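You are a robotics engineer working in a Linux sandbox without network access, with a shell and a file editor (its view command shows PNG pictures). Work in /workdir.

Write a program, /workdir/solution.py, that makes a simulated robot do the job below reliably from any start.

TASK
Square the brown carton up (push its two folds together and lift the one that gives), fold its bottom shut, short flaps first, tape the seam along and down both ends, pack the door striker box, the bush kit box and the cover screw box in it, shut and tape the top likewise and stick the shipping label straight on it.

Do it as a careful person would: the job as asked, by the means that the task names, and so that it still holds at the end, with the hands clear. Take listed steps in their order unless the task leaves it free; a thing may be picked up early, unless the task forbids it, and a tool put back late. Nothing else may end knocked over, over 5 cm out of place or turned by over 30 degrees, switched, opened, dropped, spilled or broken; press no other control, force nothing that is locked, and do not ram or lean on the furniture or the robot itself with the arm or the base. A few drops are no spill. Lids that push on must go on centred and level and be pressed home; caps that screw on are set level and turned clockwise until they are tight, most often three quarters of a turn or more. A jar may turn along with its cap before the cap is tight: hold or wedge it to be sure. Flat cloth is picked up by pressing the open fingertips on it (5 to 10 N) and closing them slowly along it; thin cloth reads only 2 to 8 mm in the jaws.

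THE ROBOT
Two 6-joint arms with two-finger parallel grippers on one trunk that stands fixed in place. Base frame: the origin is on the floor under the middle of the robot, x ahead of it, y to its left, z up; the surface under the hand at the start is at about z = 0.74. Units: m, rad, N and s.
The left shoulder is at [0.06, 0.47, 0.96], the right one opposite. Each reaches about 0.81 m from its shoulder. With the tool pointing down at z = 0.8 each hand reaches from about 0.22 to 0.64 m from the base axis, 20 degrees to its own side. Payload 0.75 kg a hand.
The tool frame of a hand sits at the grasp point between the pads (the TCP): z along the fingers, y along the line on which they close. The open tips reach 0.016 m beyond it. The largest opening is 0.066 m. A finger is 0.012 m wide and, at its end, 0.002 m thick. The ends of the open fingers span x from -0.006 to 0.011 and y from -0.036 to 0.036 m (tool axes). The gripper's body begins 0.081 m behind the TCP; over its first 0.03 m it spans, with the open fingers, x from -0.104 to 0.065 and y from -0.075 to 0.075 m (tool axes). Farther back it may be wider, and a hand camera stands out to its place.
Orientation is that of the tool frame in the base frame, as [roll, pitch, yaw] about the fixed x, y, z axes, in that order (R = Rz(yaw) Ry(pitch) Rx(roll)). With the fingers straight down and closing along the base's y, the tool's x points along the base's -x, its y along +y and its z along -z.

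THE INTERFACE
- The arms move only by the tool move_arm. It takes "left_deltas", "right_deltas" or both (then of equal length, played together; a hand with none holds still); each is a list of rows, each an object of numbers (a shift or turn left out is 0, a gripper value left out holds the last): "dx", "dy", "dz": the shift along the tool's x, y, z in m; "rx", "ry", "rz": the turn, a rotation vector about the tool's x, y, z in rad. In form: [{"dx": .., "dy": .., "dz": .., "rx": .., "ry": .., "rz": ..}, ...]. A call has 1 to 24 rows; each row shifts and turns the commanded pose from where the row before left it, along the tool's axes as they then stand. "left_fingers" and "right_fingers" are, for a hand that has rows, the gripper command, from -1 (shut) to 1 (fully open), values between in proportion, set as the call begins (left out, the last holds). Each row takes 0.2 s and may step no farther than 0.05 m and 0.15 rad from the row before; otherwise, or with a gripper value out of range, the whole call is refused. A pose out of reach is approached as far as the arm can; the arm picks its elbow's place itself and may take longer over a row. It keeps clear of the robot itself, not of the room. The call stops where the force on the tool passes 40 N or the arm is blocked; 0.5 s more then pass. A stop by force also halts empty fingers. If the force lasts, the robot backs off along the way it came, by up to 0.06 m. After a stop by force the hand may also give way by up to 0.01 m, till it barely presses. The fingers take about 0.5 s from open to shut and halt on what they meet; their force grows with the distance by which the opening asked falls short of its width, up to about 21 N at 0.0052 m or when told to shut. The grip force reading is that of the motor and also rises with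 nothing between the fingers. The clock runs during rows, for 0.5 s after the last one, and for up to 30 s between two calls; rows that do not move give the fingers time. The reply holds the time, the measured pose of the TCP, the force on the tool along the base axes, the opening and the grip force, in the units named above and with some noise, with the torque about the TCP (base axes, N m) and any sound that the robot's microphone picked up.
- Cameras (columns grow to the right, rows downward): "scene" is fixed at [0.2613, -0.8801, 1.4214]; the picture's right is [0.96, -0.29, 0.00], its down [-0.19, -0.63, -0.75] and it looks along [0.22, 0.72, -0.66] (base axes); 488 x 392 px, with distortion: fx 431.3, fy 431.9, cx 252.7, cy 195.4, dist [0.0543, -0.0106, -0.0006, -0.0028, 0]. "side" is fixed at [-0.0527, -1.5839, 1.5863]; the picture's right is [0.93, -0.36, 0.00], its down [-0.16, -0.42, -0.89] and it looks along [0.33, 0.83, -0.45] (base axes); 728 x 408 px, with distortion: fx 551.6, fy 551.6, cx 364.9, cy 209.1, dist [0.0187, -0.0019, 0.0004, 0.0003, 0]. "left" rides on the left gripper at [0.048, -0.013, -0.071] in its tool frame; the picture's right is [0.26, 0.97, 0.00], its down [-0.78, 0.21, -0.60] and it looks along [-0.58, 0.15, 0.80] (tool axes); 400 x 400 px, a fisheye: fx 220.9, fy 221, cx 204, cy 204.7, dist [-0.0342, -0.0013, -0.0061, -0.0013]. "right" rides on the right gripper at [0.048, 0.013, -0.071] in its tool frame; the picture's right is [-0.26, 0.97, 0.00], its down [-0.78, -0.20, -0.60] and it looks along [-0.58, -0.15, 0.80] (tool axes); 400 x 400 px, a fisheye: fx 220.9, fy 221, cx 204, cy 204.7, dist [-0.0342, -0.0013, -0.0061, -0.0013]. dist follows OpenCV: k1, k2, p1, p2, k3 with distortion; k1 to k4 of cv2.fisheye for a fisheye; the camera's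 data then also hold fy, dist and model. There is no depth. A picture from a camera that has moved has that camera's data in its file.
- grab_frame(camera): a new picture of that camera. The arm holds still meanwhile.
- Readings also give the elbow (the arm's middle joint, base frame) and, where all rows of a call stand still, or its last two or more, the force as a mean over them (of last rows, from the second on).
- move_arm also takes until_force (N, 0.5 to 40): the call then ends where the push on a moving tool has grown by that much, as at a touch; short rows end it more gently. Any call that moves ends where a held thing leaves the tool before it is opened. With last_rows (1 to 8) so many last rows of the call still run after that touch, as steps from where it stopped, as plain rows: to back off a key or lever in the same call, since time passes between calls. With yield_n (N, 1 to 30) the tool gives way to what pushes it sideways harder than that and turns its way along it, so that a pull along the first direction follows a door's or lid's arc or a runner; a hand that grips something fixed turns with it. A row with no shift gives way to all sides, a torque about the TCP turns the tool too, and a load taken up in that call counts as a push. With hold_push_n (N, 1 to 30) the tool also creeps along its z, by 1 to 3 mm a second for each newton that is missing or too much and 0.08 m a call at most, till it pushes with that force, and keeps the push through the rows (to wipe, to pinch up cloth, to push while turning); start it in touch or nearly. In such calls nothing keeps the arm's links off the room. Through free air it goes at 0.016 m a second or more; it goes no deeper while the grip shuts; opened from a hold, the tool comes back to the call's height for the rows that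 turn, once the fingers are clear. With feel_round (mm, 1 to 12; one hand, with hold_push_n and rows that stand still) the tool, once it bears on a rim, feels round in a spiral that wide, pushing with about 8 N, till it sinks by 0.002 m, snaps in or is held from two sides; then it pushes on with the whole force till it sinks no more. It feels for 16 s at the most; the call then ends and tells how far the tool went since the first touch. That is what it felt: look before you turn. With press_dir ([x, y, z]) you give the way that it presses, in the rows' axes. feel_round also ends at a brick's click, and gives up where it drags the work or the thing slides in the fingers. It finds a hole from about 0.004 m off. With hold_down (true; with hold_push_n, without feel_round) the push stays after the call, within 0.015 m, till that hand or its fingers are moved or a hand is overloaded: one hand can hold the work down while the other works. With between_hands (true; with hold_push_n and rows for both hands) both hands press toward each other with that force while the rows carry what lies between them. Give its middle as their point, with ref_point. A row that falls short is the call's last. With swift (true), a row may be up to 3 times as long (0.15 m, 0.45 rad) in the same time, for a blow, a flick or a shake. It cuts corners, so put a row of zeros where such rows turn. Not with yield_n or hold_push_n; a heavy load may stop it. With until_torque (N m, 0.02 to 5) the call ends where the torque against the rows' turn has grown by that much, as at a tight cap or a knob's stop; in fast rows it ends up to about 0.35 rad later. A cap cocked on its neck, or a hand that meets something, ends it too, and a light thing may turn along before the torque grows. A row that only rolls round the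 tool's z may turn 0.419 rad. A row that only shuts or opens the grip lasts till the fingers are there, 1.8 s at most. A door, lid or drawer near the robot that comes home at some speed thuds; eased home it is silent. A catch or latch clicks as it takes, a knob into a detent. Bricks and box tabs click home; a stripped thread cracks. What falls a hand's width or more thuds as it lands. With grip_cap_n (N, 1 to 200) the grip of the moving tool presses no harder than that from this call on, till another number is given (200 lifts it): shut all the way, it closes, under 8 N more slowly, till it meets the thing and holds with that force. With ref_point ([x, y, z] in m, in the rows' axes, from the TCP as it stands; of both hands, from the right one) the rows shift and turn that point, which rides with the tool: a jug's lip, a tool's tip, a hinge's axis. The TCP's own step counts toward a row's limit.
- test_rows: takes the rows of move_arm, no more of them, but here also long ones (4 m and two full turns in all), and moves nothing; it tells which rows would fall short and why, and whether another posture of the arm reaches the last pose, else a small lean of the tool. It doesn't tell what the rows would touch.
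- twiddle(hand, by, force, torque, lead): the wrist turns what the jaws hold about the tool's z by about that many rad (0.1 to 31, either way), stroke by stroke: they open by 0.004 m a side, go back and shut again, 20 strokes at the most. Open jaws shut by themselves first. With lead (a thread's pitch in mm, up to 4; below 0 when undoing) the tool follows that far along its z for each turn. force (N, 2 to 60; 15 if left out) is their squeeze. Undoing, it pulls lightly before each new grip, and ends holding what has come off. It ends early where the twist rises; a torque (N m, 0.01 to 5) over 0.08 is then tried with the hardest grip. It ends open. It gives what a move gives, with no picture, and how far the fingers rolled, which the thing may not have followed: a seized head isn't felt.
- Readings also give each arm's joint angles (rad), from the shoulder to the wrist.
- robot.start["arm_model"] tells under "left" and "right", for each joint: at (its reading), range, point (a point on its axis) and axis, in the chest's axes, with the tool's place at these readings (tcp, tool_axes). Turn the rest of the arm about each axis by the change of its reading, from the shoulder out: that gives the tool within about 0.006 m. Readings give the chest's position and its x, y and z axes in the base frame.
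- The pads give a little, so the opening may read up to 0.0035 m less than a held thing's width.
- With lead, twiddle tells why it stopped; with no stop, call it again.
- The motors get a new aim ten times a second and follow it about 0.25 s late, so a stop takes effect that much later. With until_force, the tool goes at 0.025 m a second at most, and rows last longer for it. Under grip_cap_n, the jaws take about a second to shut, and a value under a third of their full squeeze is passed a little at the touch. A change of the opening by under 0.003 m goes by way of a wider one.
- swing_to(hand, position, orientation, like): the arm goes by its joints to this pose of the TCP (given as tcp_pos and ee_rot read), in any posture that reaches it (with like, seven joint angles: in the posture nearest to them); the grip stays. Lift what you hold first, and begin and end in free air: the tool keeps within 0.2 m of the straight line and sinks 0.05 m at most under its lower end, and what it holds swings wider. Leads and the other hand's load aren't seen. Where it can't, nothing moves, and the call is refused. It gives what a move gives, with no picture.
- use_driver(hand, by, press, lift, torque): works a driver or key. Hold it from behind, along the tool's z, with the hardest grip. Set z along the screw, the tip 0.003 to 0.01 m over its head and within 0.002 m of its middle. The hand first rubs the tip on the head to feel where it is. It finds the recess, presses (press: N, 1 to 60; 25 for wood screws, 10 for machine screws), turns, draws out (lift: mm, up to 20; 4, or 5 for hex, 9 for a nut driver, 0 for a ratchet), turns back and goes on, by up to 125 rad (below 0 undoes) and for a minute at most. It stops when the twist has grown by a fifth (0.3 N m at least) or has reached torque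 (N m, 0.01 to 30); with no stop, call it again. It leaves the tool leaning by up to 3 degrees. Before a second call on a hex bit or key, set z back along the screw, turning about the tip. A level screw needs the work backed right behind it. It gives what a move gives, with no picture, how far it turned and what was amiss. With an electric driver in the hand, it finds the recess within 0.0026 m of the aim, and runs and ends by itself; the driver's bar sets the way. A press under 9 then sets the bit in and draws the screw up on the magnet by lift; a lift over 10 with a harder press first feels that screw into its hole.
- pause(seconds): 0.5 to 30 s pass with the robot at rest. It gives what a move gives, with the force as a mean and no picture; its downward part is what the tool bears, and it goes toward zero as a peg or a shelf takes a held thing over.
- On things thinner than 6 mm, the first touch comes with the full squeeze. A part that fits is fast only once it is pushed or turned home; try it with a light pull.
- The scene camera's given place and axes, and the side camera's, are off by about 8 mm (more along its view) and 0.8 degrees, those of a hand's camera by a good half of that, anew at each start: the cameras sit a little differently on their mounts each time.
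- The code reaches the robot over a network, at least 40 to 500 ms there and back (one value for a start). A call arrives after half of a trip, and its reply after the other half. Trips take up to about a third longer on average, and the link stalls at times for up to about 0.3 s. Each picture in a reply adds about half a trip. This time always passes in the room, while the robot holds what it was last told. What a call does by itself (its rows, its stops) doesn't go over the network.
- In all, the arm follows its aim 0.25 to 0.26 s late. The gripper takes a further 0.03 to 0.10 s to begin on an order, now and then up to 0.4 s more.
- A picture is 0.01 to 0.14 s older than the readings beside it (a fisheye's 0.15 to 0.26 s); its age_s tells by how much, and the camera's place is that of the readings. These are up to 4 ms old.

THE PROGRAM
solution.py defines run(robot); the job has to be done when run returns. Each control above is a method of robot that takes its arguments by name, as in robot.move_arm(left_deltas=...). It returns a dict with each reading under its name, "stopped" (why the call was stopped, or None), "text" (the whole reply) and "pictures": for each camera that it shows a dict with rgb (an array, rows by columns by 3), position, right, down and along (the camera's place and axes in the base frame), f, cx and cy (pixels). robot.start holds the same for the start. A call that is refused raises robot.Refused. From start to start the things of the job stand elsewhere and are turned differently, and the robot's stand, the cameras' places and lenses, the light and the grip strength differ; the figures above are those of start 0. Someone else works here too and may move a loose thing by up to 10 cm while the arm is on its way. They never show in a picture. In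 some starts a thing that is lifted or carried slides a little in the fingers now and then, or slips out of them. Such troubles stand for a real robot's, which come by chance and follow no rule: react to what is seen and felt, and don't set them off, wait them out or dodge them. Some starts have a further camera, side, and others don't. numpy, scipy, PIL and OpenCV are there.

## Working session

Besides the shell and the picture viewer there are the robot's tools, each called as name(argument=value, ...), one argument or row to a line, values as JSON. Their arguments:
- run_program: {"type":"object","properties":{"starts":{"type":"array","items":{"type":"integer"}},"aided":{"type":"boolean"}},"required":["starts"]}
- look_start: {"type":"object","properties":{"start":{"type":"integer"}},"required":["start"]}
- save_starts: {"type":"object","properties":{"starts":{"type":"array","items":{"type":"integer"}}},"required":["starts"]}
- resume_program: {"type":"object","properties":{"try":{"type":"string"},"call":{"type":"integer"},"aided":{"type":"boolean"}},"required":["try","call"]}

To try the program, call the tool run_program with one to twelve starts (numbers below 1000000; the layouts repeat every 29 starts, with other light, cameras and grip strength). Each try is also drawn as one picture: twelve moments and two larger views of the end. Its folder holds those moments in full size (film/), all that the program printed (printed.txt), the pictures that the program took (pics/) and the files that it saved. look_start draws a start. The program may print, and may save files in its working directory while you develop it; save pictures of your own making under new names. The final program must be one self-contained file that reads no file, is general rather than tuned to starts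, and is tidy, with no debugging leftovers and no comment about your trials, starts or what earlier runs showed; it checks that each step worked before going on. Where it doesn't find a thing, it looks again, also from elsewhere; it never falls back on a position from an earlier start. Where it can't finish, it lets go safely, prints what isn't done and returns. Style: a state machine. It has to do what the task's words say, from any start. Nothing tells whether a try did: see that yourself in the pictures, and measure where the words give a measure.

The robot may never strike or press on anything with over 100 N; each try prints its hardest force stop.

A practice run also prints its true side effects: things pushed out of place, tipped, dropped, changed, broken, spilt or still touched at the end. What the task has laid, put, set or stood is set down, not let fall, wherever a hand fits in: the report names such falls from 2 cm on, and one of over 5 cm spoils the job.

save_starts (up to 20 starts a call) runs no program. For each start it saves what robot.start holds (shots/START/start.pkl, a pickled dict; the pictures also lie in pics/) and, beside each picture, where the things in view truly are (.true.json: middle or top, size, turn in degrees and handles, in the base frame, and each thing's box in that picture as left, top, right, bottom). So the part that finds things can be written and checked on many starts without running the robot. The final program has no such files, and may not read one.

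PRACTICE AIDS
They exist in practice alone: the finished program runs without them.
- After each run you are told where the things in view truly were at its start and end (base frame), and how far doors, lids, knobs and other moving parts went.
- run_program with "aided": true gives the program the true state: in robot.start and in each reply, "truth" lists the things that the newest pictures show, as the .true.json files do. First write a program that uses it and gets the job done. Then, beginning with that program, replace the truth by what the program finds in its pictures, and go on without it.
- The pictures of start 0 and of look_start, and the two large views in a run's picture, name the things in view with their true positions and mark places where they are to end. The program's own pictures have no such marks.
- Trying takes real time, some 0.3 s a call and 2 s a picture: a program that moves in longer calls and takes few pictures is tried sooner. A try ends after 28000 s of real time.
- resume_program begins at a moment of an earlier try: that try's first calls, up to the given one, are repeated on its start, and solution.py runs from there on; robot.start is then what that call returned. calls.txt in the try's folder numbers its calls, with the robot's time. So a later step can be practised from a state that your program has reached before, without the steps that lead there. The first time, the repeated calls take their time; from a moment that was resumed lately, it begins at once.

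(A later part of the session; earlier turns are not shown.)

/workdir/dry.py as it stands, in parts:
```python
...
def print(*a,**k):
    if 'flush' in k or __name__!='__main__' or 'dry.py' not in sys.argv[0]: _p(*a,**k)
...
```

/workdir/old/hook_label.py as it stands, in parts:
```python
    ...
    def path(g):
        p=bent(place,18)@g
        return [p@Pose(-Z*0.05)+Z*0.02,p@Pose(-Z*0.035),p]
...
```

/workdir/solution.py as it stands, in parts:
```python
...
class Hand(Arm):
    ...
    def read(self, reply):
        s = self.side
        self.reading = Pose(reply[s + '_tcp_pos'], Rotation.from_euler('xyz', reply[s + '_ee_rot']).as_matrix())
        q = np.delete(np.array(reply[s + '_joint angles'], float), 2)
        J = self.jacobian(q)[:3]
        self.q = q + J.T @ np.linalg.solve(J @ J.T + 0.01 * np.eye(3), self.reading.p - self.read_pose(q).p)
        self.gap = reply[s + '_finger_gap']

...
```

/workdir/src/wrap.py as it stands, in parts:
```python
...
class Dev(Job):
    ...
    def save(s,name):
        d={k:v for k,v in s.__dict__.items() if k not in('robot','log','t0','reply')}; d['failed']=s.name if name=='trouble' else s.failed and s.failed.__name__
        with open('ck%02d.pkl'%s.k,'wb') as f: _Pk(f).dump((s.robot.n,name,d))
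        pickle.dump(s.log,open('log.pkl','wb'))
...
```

View /workdir/v/e1.png

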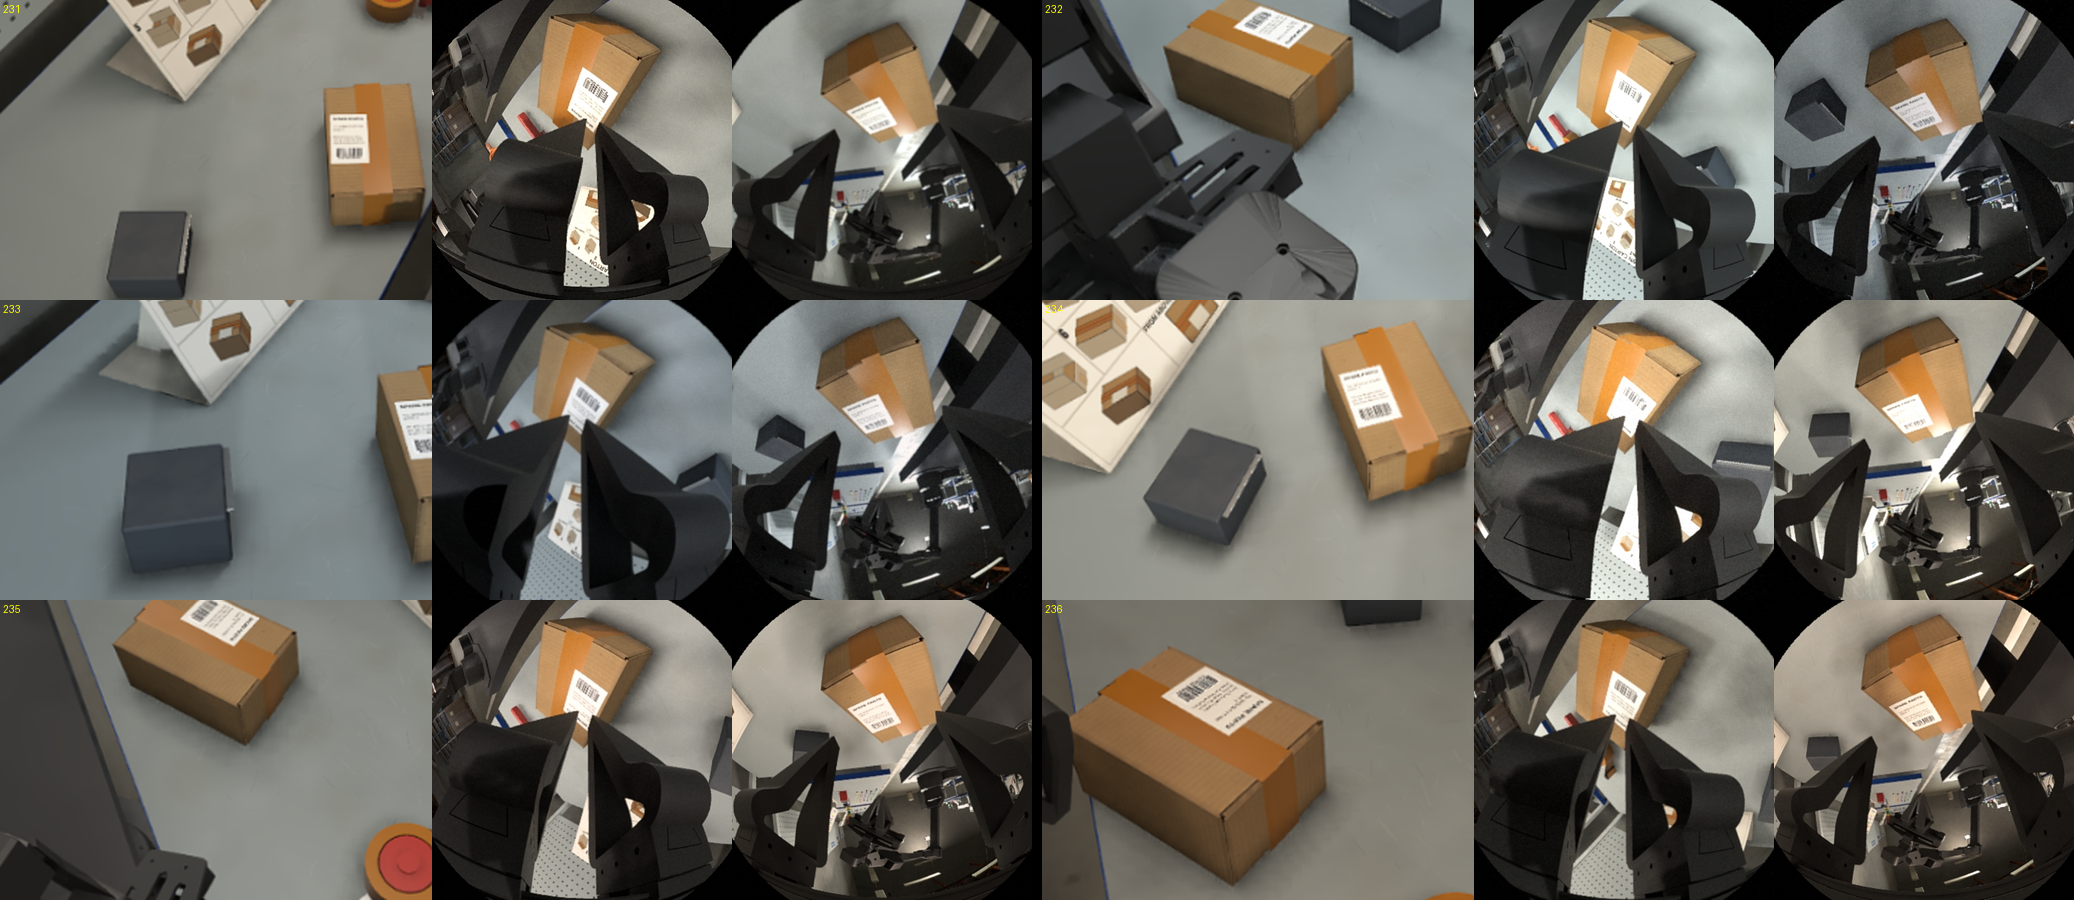

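View /workdir/v/e2.png

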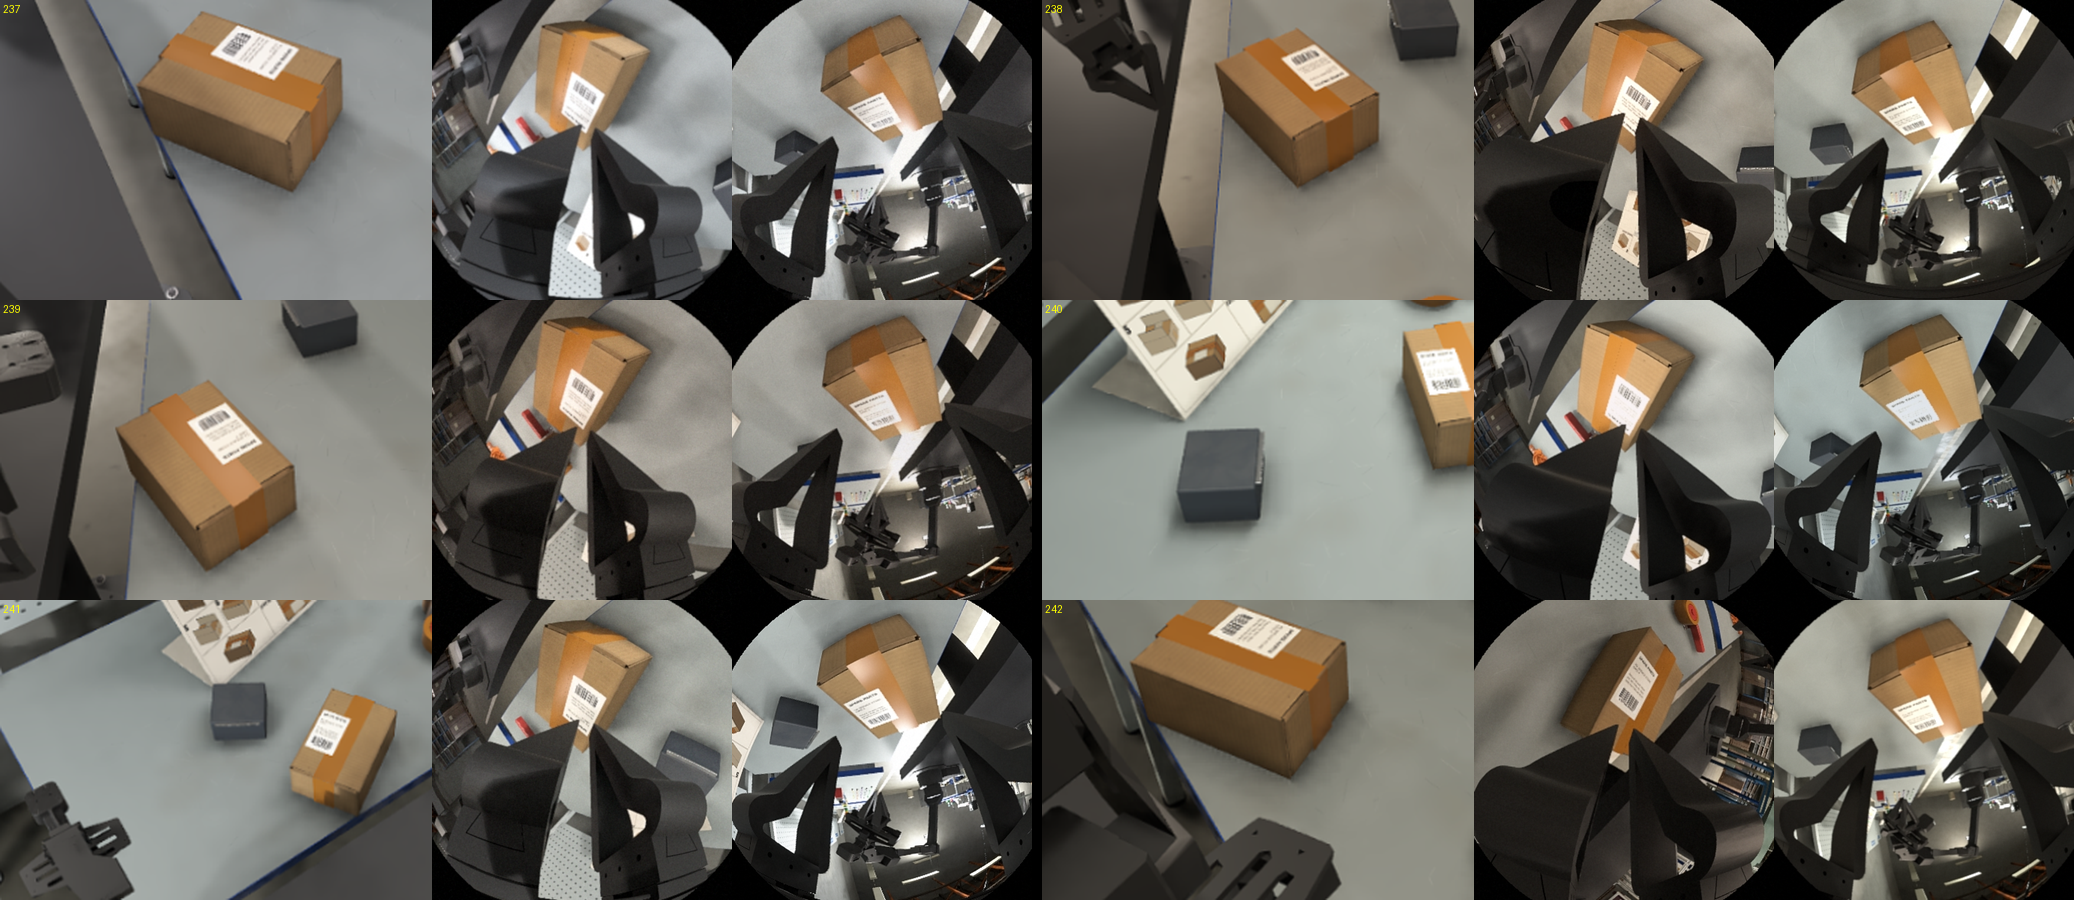

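View /workdir/runs/119_start237/film.png

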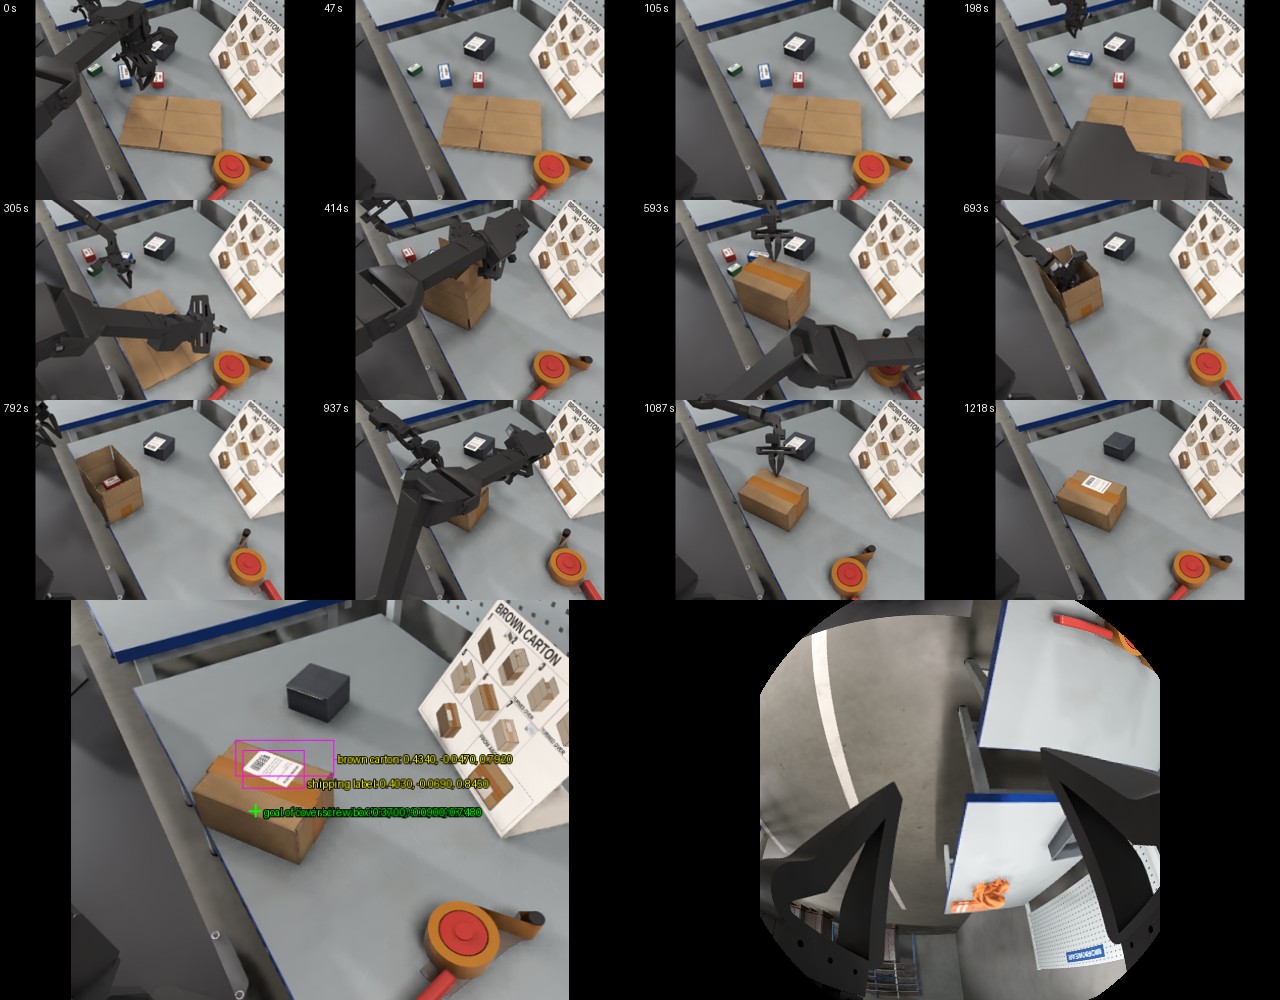

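```bash
cd /workdir && ls runs/119_start237; for d in runs/117_start* runs/119_start*; do echo "== $d"; cat $d/printed.txt; done
```

```text
calls.txt
film
film.png
pics
printed.txt
solution.py
== runs/117_start219
tape_near_end: the tape does not take on the carton
The job is done.
== runs/117_start220
make_room: a move was stopped: stopped in row 4 (left hand): the held thing left the tool; the commanded pose is now the measured one
The job is done.
== runs/117_start221
The job is done.
== runs/117_start222
The job is done.
== runs/117_start223
make_room: the left arm was stopped on its way
The job is done.
== runs/117_start224
check_tape: the tape has a gap
The job is done.
== runs/117_start225
check_tape: the tape has a gap
The job is done.
== runs/117_start226
The job is done.
== runs/117_start227
make_room: the left arm was stopped on its way
The job is done.
== runs/117_start228
The job is done.
== runs/117_start229
make_room: the bush kit box cannot be gripped where it is
check_tape: the tape has a gap
The job is done.
== runs/117_start230
The job is done.
== runs/119_start231
make_room: the fingers missed the cover screw box
The job is done.
== runs/119_start232
make_room: the fingers missed the bush kit box
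check_tape: the tape has a gap
The job is done.
== runs/119_start233
The job is done.
== runs/119_start234
make_room: the fingers missed the bush kit box
The job is done.
== runs/119_start235
The job is done.
== runs/119_start236
The job is done.
== runs/119_start237
make_room: the right arm was stopped on its way
lay_gun_down: a move was stopped: stopped in row 1 (right hand): the held thing left the tool; the commanded pose is now the measured one
right_gun: the right hand cannot follow its path at [ 0.514 -0.63   0.938]
The job is done.
== runs/119_start238
pack: the cover screw box cannot be gripped where it is
check_tape: the tape has a gap
The job is done.
== runs/119_start239
pack: the bush kit box cannot be gripped where it is
check_tape: the tape has a gap
The job is done.
== runs/119_start240
The job is done.
== runs/119_start241
The job is done.
== runs/119_start242
check_tape: the tape has a gap
The job is done.
```

```bash
cd /workdir && head -5 runs/119_start237/calls.txt; echo ...; for s in 119_start237 117_start223 117_start227 117_start220; do echo "== $s"; grep -n -i -E "stop|left the tool|blocked|thud" runs/$s/calls.txt | grep -v -i "push on" | cut -c1-260 | head -12; done; grep -n "stopped on its way" -B14 -A3 solution.py
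```

```text
1 0.8 s move_arm
2 3.2 s move_arm
3 7.2 s move_arm
4 7.3 s grab_frame
5 11.1 s move_arm
...
== 119_start237
== 117_start223
== 117_start227
== 117_start220
594-        hand.told = pose
595-        self.take(reply)
596-        return not reply['stopped']
597-
598-    def run_way(self, hand, way):
599-        """Goes by rows; only the stretches on which the wrist is nearly straight are swung by the joints."""
600-        hand.trim, marked = np.zeros(6), [(None, way[0])]
601-        for leg, ends in enumerate(zip(way, way[1:])):
602-            for q in self.steps(hand, ends, 0.6 if len(hand.held) else 1):
603-                marked.append((leg if min(abs(q[4]), abs(marked[-1][1][4])) < 0.3 else None, q))
604-        stretches = ((leg, [(q,) for _, q in steps]) for leg, steps in groupby(marked[1:], key=first))
605-        went = all(self.play({hand: track}) if leg is None else self.swing(hand, *track[-1]) for leg, track in stretches)
606-        if not went or np.abs(hand.q - way[-1]).max() > 0.25:
607-            hand.goal = hand.q.copy()
608:            raise Trouble(f'the {hand.side} arm was stopped on its way')
609-
610-    def travel(self, goals):
611-        """Brings hands to postures through free air; a hand that is in the way goes to rest."""
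```

```bash
cd /workdir && cmp solution.py runs/119_start237/solution.py && cmp solution.py runs/117_start219/solution.py && echo identical && grep -n -E "open\(|np\.load|imread|pickle|truth|\.save\(|imwrite" solution.py; python3 -c "import ast;ast.parse(open('solution.py').read());print('parses')"; for d in runs/117_start* runs/119_start*; do tail -1 $d/calls.txt | cut -c1-50; done
```

```text
identical
parses
696 1199.4 s move_arm
673 1331.3 s move_arm
614 1004.5 s move_arm
647 1118.0 s move_arm
637 1317.4 s move_arm
768 1292.8 s move_arm
792 1438.5 s move_arm
636 1112.3 s move_arm
662 1193.8 s move_arm
625 1104.6 s move_arm
805 1591.4 s move_arm
656 1221.4 s move_arm
633 1182.5 s move_arm
822 1432.1 s move_arm
635 1222.0 s move_arm
652 1321.2 s move_arm
625 1130.0 s move_arm
605 1228.7 s move_arm
693 1217.7 s move_arm
787 1458.8 s move_arm
835 1491.5 s move_arm
612 1134.9 s move_arm
612 1143.5 s move_arm
742 1279.5 s move_arm
```

```bash
cd /workdir && python3 - <<'E'
import glob,os
from PIL import Image, ImageDraw
P=sorted(glob.glob('runs/119_start237/pics/*_scene.png'),key=lambda p:int(os.path.basename(p).split('_')[0]))
n=[int(os.path.basename(p).split('_')[0]) for p in P]
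print(n)
A=sorted(glob.glob('runs/119_start237/pics/*.png'),key=lambda p:int(os.path.basename(p).split('_')[0]))
print(''.join(os.path.basename(p).split('_')[1][0] for p in A[:300]))
Q=[p for p,k in zip(P,n) if 90<k<260][:30]
M=Image.new('RGB',(6*300,240*((len(Q)+5)//6)))
for k,p in enumerate(Q):
    a=Image.open(p).convert('RGB').resize((300,240),Image.LANCZOS); ImageDraw.Draw(a).text((3,3),os.path.basename(p)[:3],fill=(255,255,0)); M.paste(a,(300*(k%6),240*(k//6)))
M.save('v/m237.png')
E
```

```text
[0, 5, 74, 209, 239, 258, 274, 312, 387, 414, 447, 475, 500, 520, 539, 578, 632, 648, 659, 671, 738]
slrsslllllllrrrrrrrssrllrllrrlrrllrlrslrslrslrsrsrrrrrrrrlrslrlrslllrslllrslllrslrslrsrsrrrrrsrsrsrlrslrrrlrrlrs
```

View /workdir/v/m237.png

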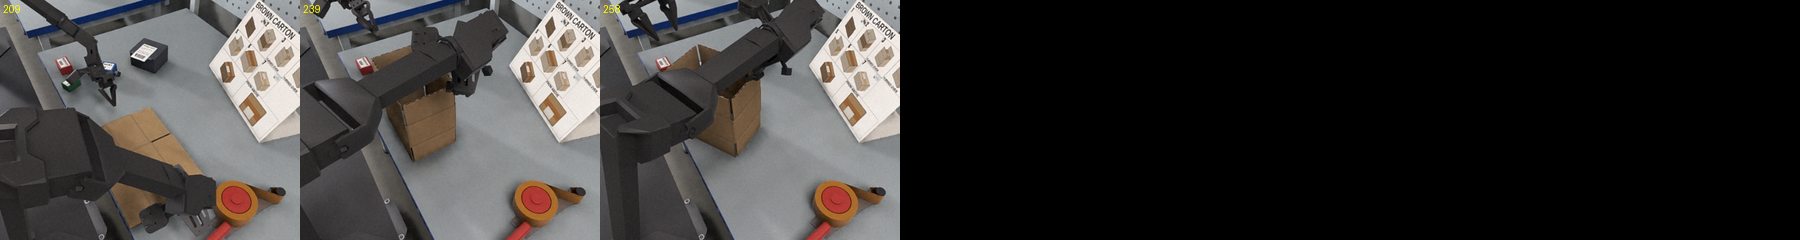

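```bash
cd /workdir && python3 - <<'E'
import glob,os
from PIL import Image, ImageDraw
num=lambda p:int(os.path.basename(p).split('_')[0])
A=[p for p in sorted(glob.glob('runs/119_start237/pics/*.png'),key=num) if 74<=num(p)<=209]
M=Image.new('RGB',(6*320,320*((len(A)+5)//6)))
for k,p in enumerate(A):
    a=Image.open(p).convert('RGB').resize((320,320),Image.LANCZOS); ImageDraw.Draw(a).text((3,3),os.path.basename(p),fill=(255,255,0)); M.paste(a,(320*(k%6),320*(k//6)))
M.save('v/m237b.png')
E
sed -n 70,200p runs/119_start237/calls.txt | awk '{printf "%s:%s:%s  ",$1,$2,substr($4,1,4)}'
```

```text
70:122.3:move  71:123.4:paus  72:123.5:grab  73:125.0:move  74:126.1:paus  75:126.2:grab  76:133.2:move  77:138.6:move  78:140.4:move  79:142.6:move  80:143.7:paus  81:143.8:grab  82:144.9:move  83:145.7:move  84:146.5:move  85:147.7:move  86:149.3:move  87:150.7:move  88:156.1:move  89:161.5:move  90:162.9:move  91:164.6:move  92:165.6:move  93:166.8:move  94:168.4:move  95:173.8:move  96:175.6:move  97:176.7:paus  98:176.8:grab  99:177.9:move  100:178.7:move  101:179.6:move  102:180.8:move  103:182.4:move  104:183.8:move  105:184.9:move  106:185.8:move  107:186.6:move  108:187.4:move  109:189.4:move  110:190.4:move  111:191.6:move  112:192.7:paus  113:192.8:grab  114:198.4:move  115:200.2:move  116:203.6:move  117:204.7:paus  118:204.8:grab  119:208.5:move  120:209.6:paus  121:209.7:grab  122:211.5:move  123:215.1:move  124:217.4:move  125:218.5:paus  126:218.6:grab  127:219.7:move  128:220.9:move  129:222.6:move  130:224.0:move  131:229.1:move  132:230.7:move  133:232.0:move  134:233.2:move  135:235.0:move  136:240.5:move  137:243.1:move  138:246.3:move  139:247.4:paus  140:247.5:grab  141:248.6:move  142:249.4:move  143:250.2:move  144:251.4:move  145:253.0:move  146:254.4:move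  147:258.9:move  148:260.5:move  149:261.5:move  150:262.7:move  151:264.5:move  152:268.1:move  153:273.2:move  154:274.4:move  155:275.2:move  156:276.0:move  157:281.4:move  158:285.3:move  159:286.5:move  160:287.9:move  161:289.0:paus  162:289.1:grab  163:291.0:move  164:292.1:paus  165:292.2:grab  166:293.9:move  167:296.9:move  168:299.0:swin  169:300.9:move  170:303.1:move  171:305.1:swin  172:306.9:move  173:308.0:paus  174:308.1:grab  175:309.2:paus  176:309.4:grab  177:309.5:grab  178:311.8:move  179:312.8:move  180:313.9:move  181:315.1:move  182:316.0:move  183:317.0:move  184:318.0:move  185:319.0:move  186:320.0:move  187:321.0:move  188:322.5:move  189:324.0:move  190:325.2:move  191:330.6:move  192:334.0:move  193:335.2:move  194:336.4:move  195:337.5:move  196:341.1:paus  197:344.3:move  198:345.3:move  199:350.6:move  200:351.7:paus  
```

View /workdir/v/m237b.png

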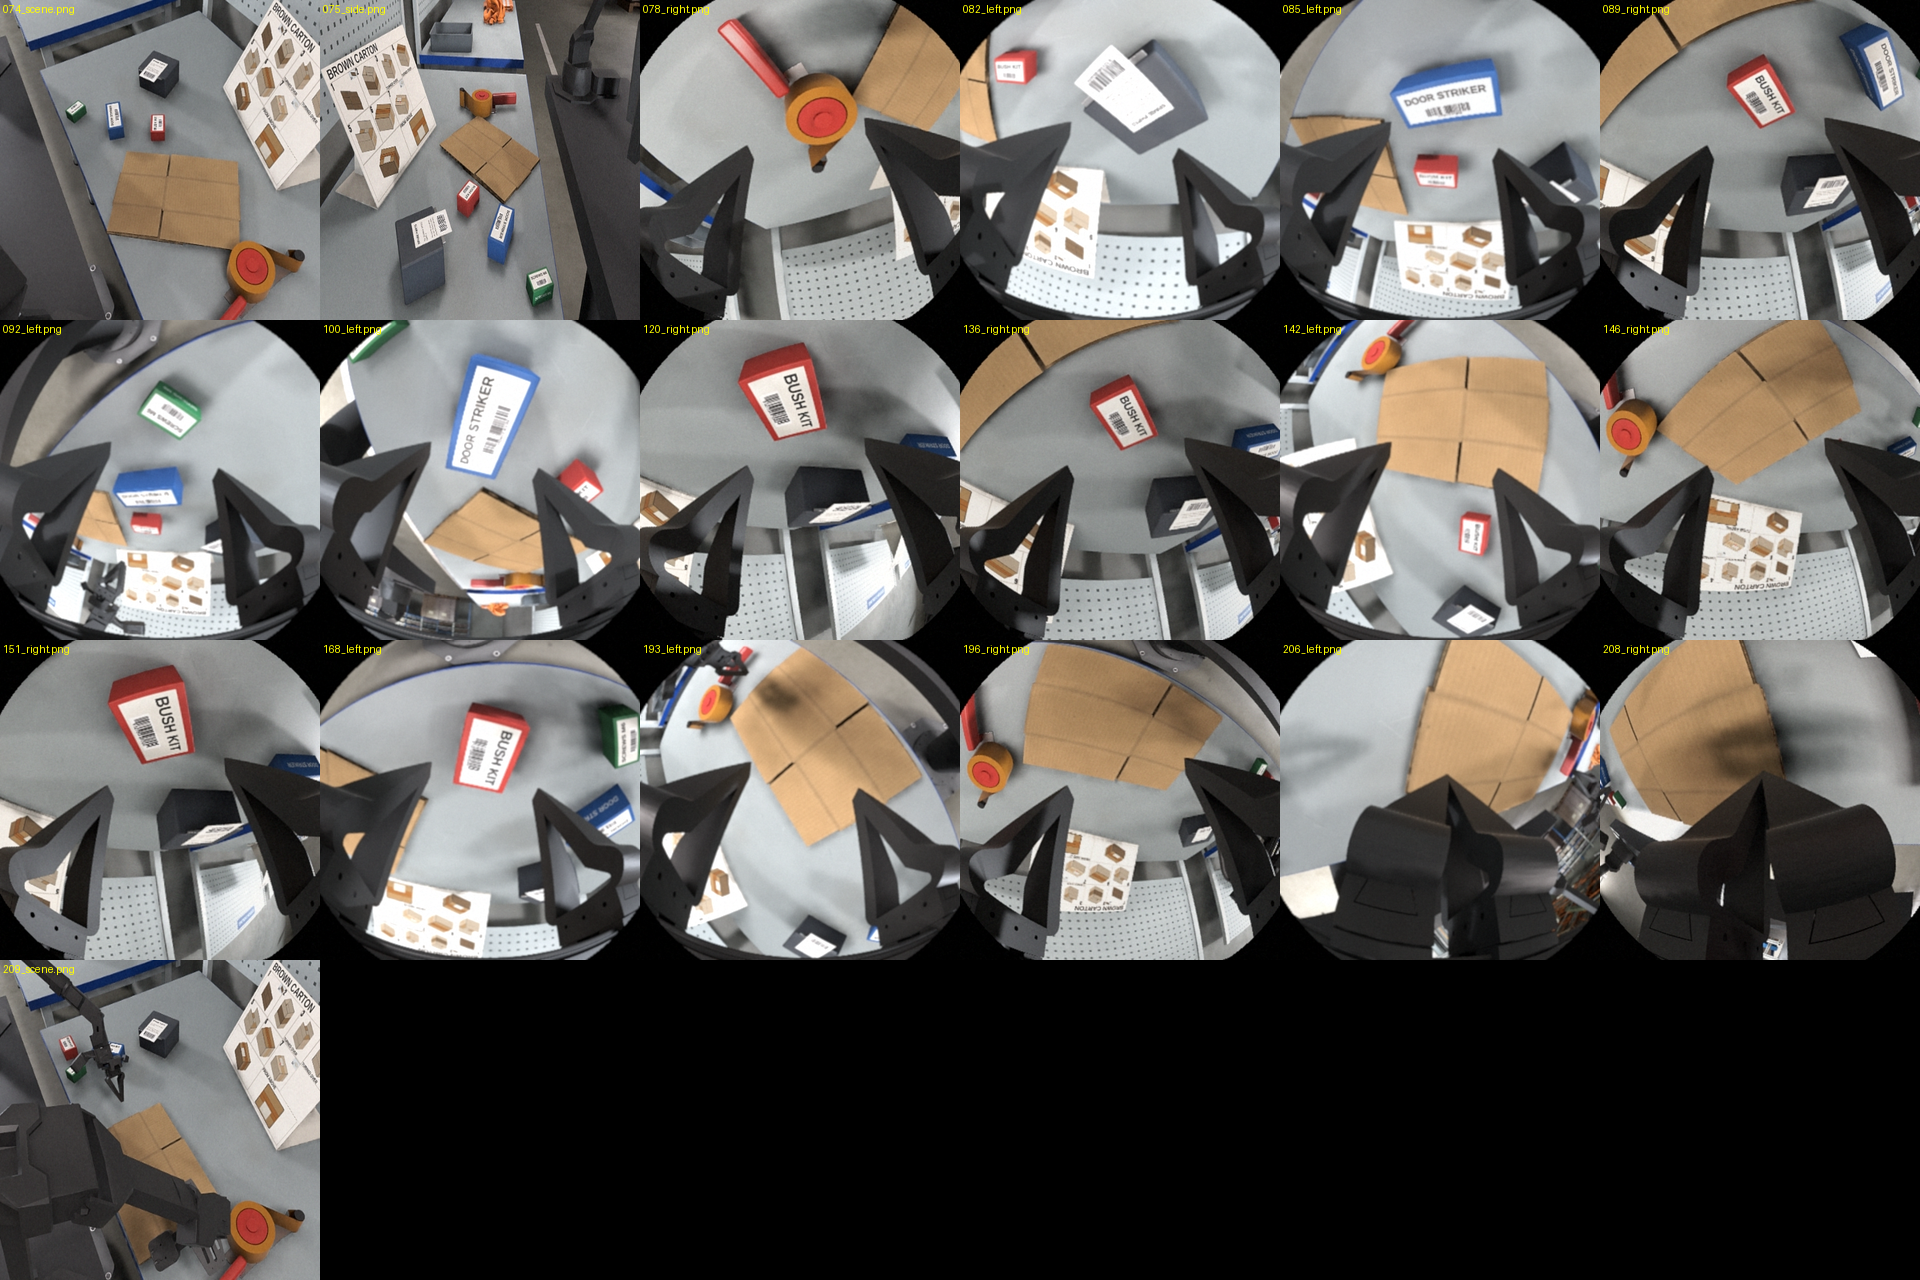

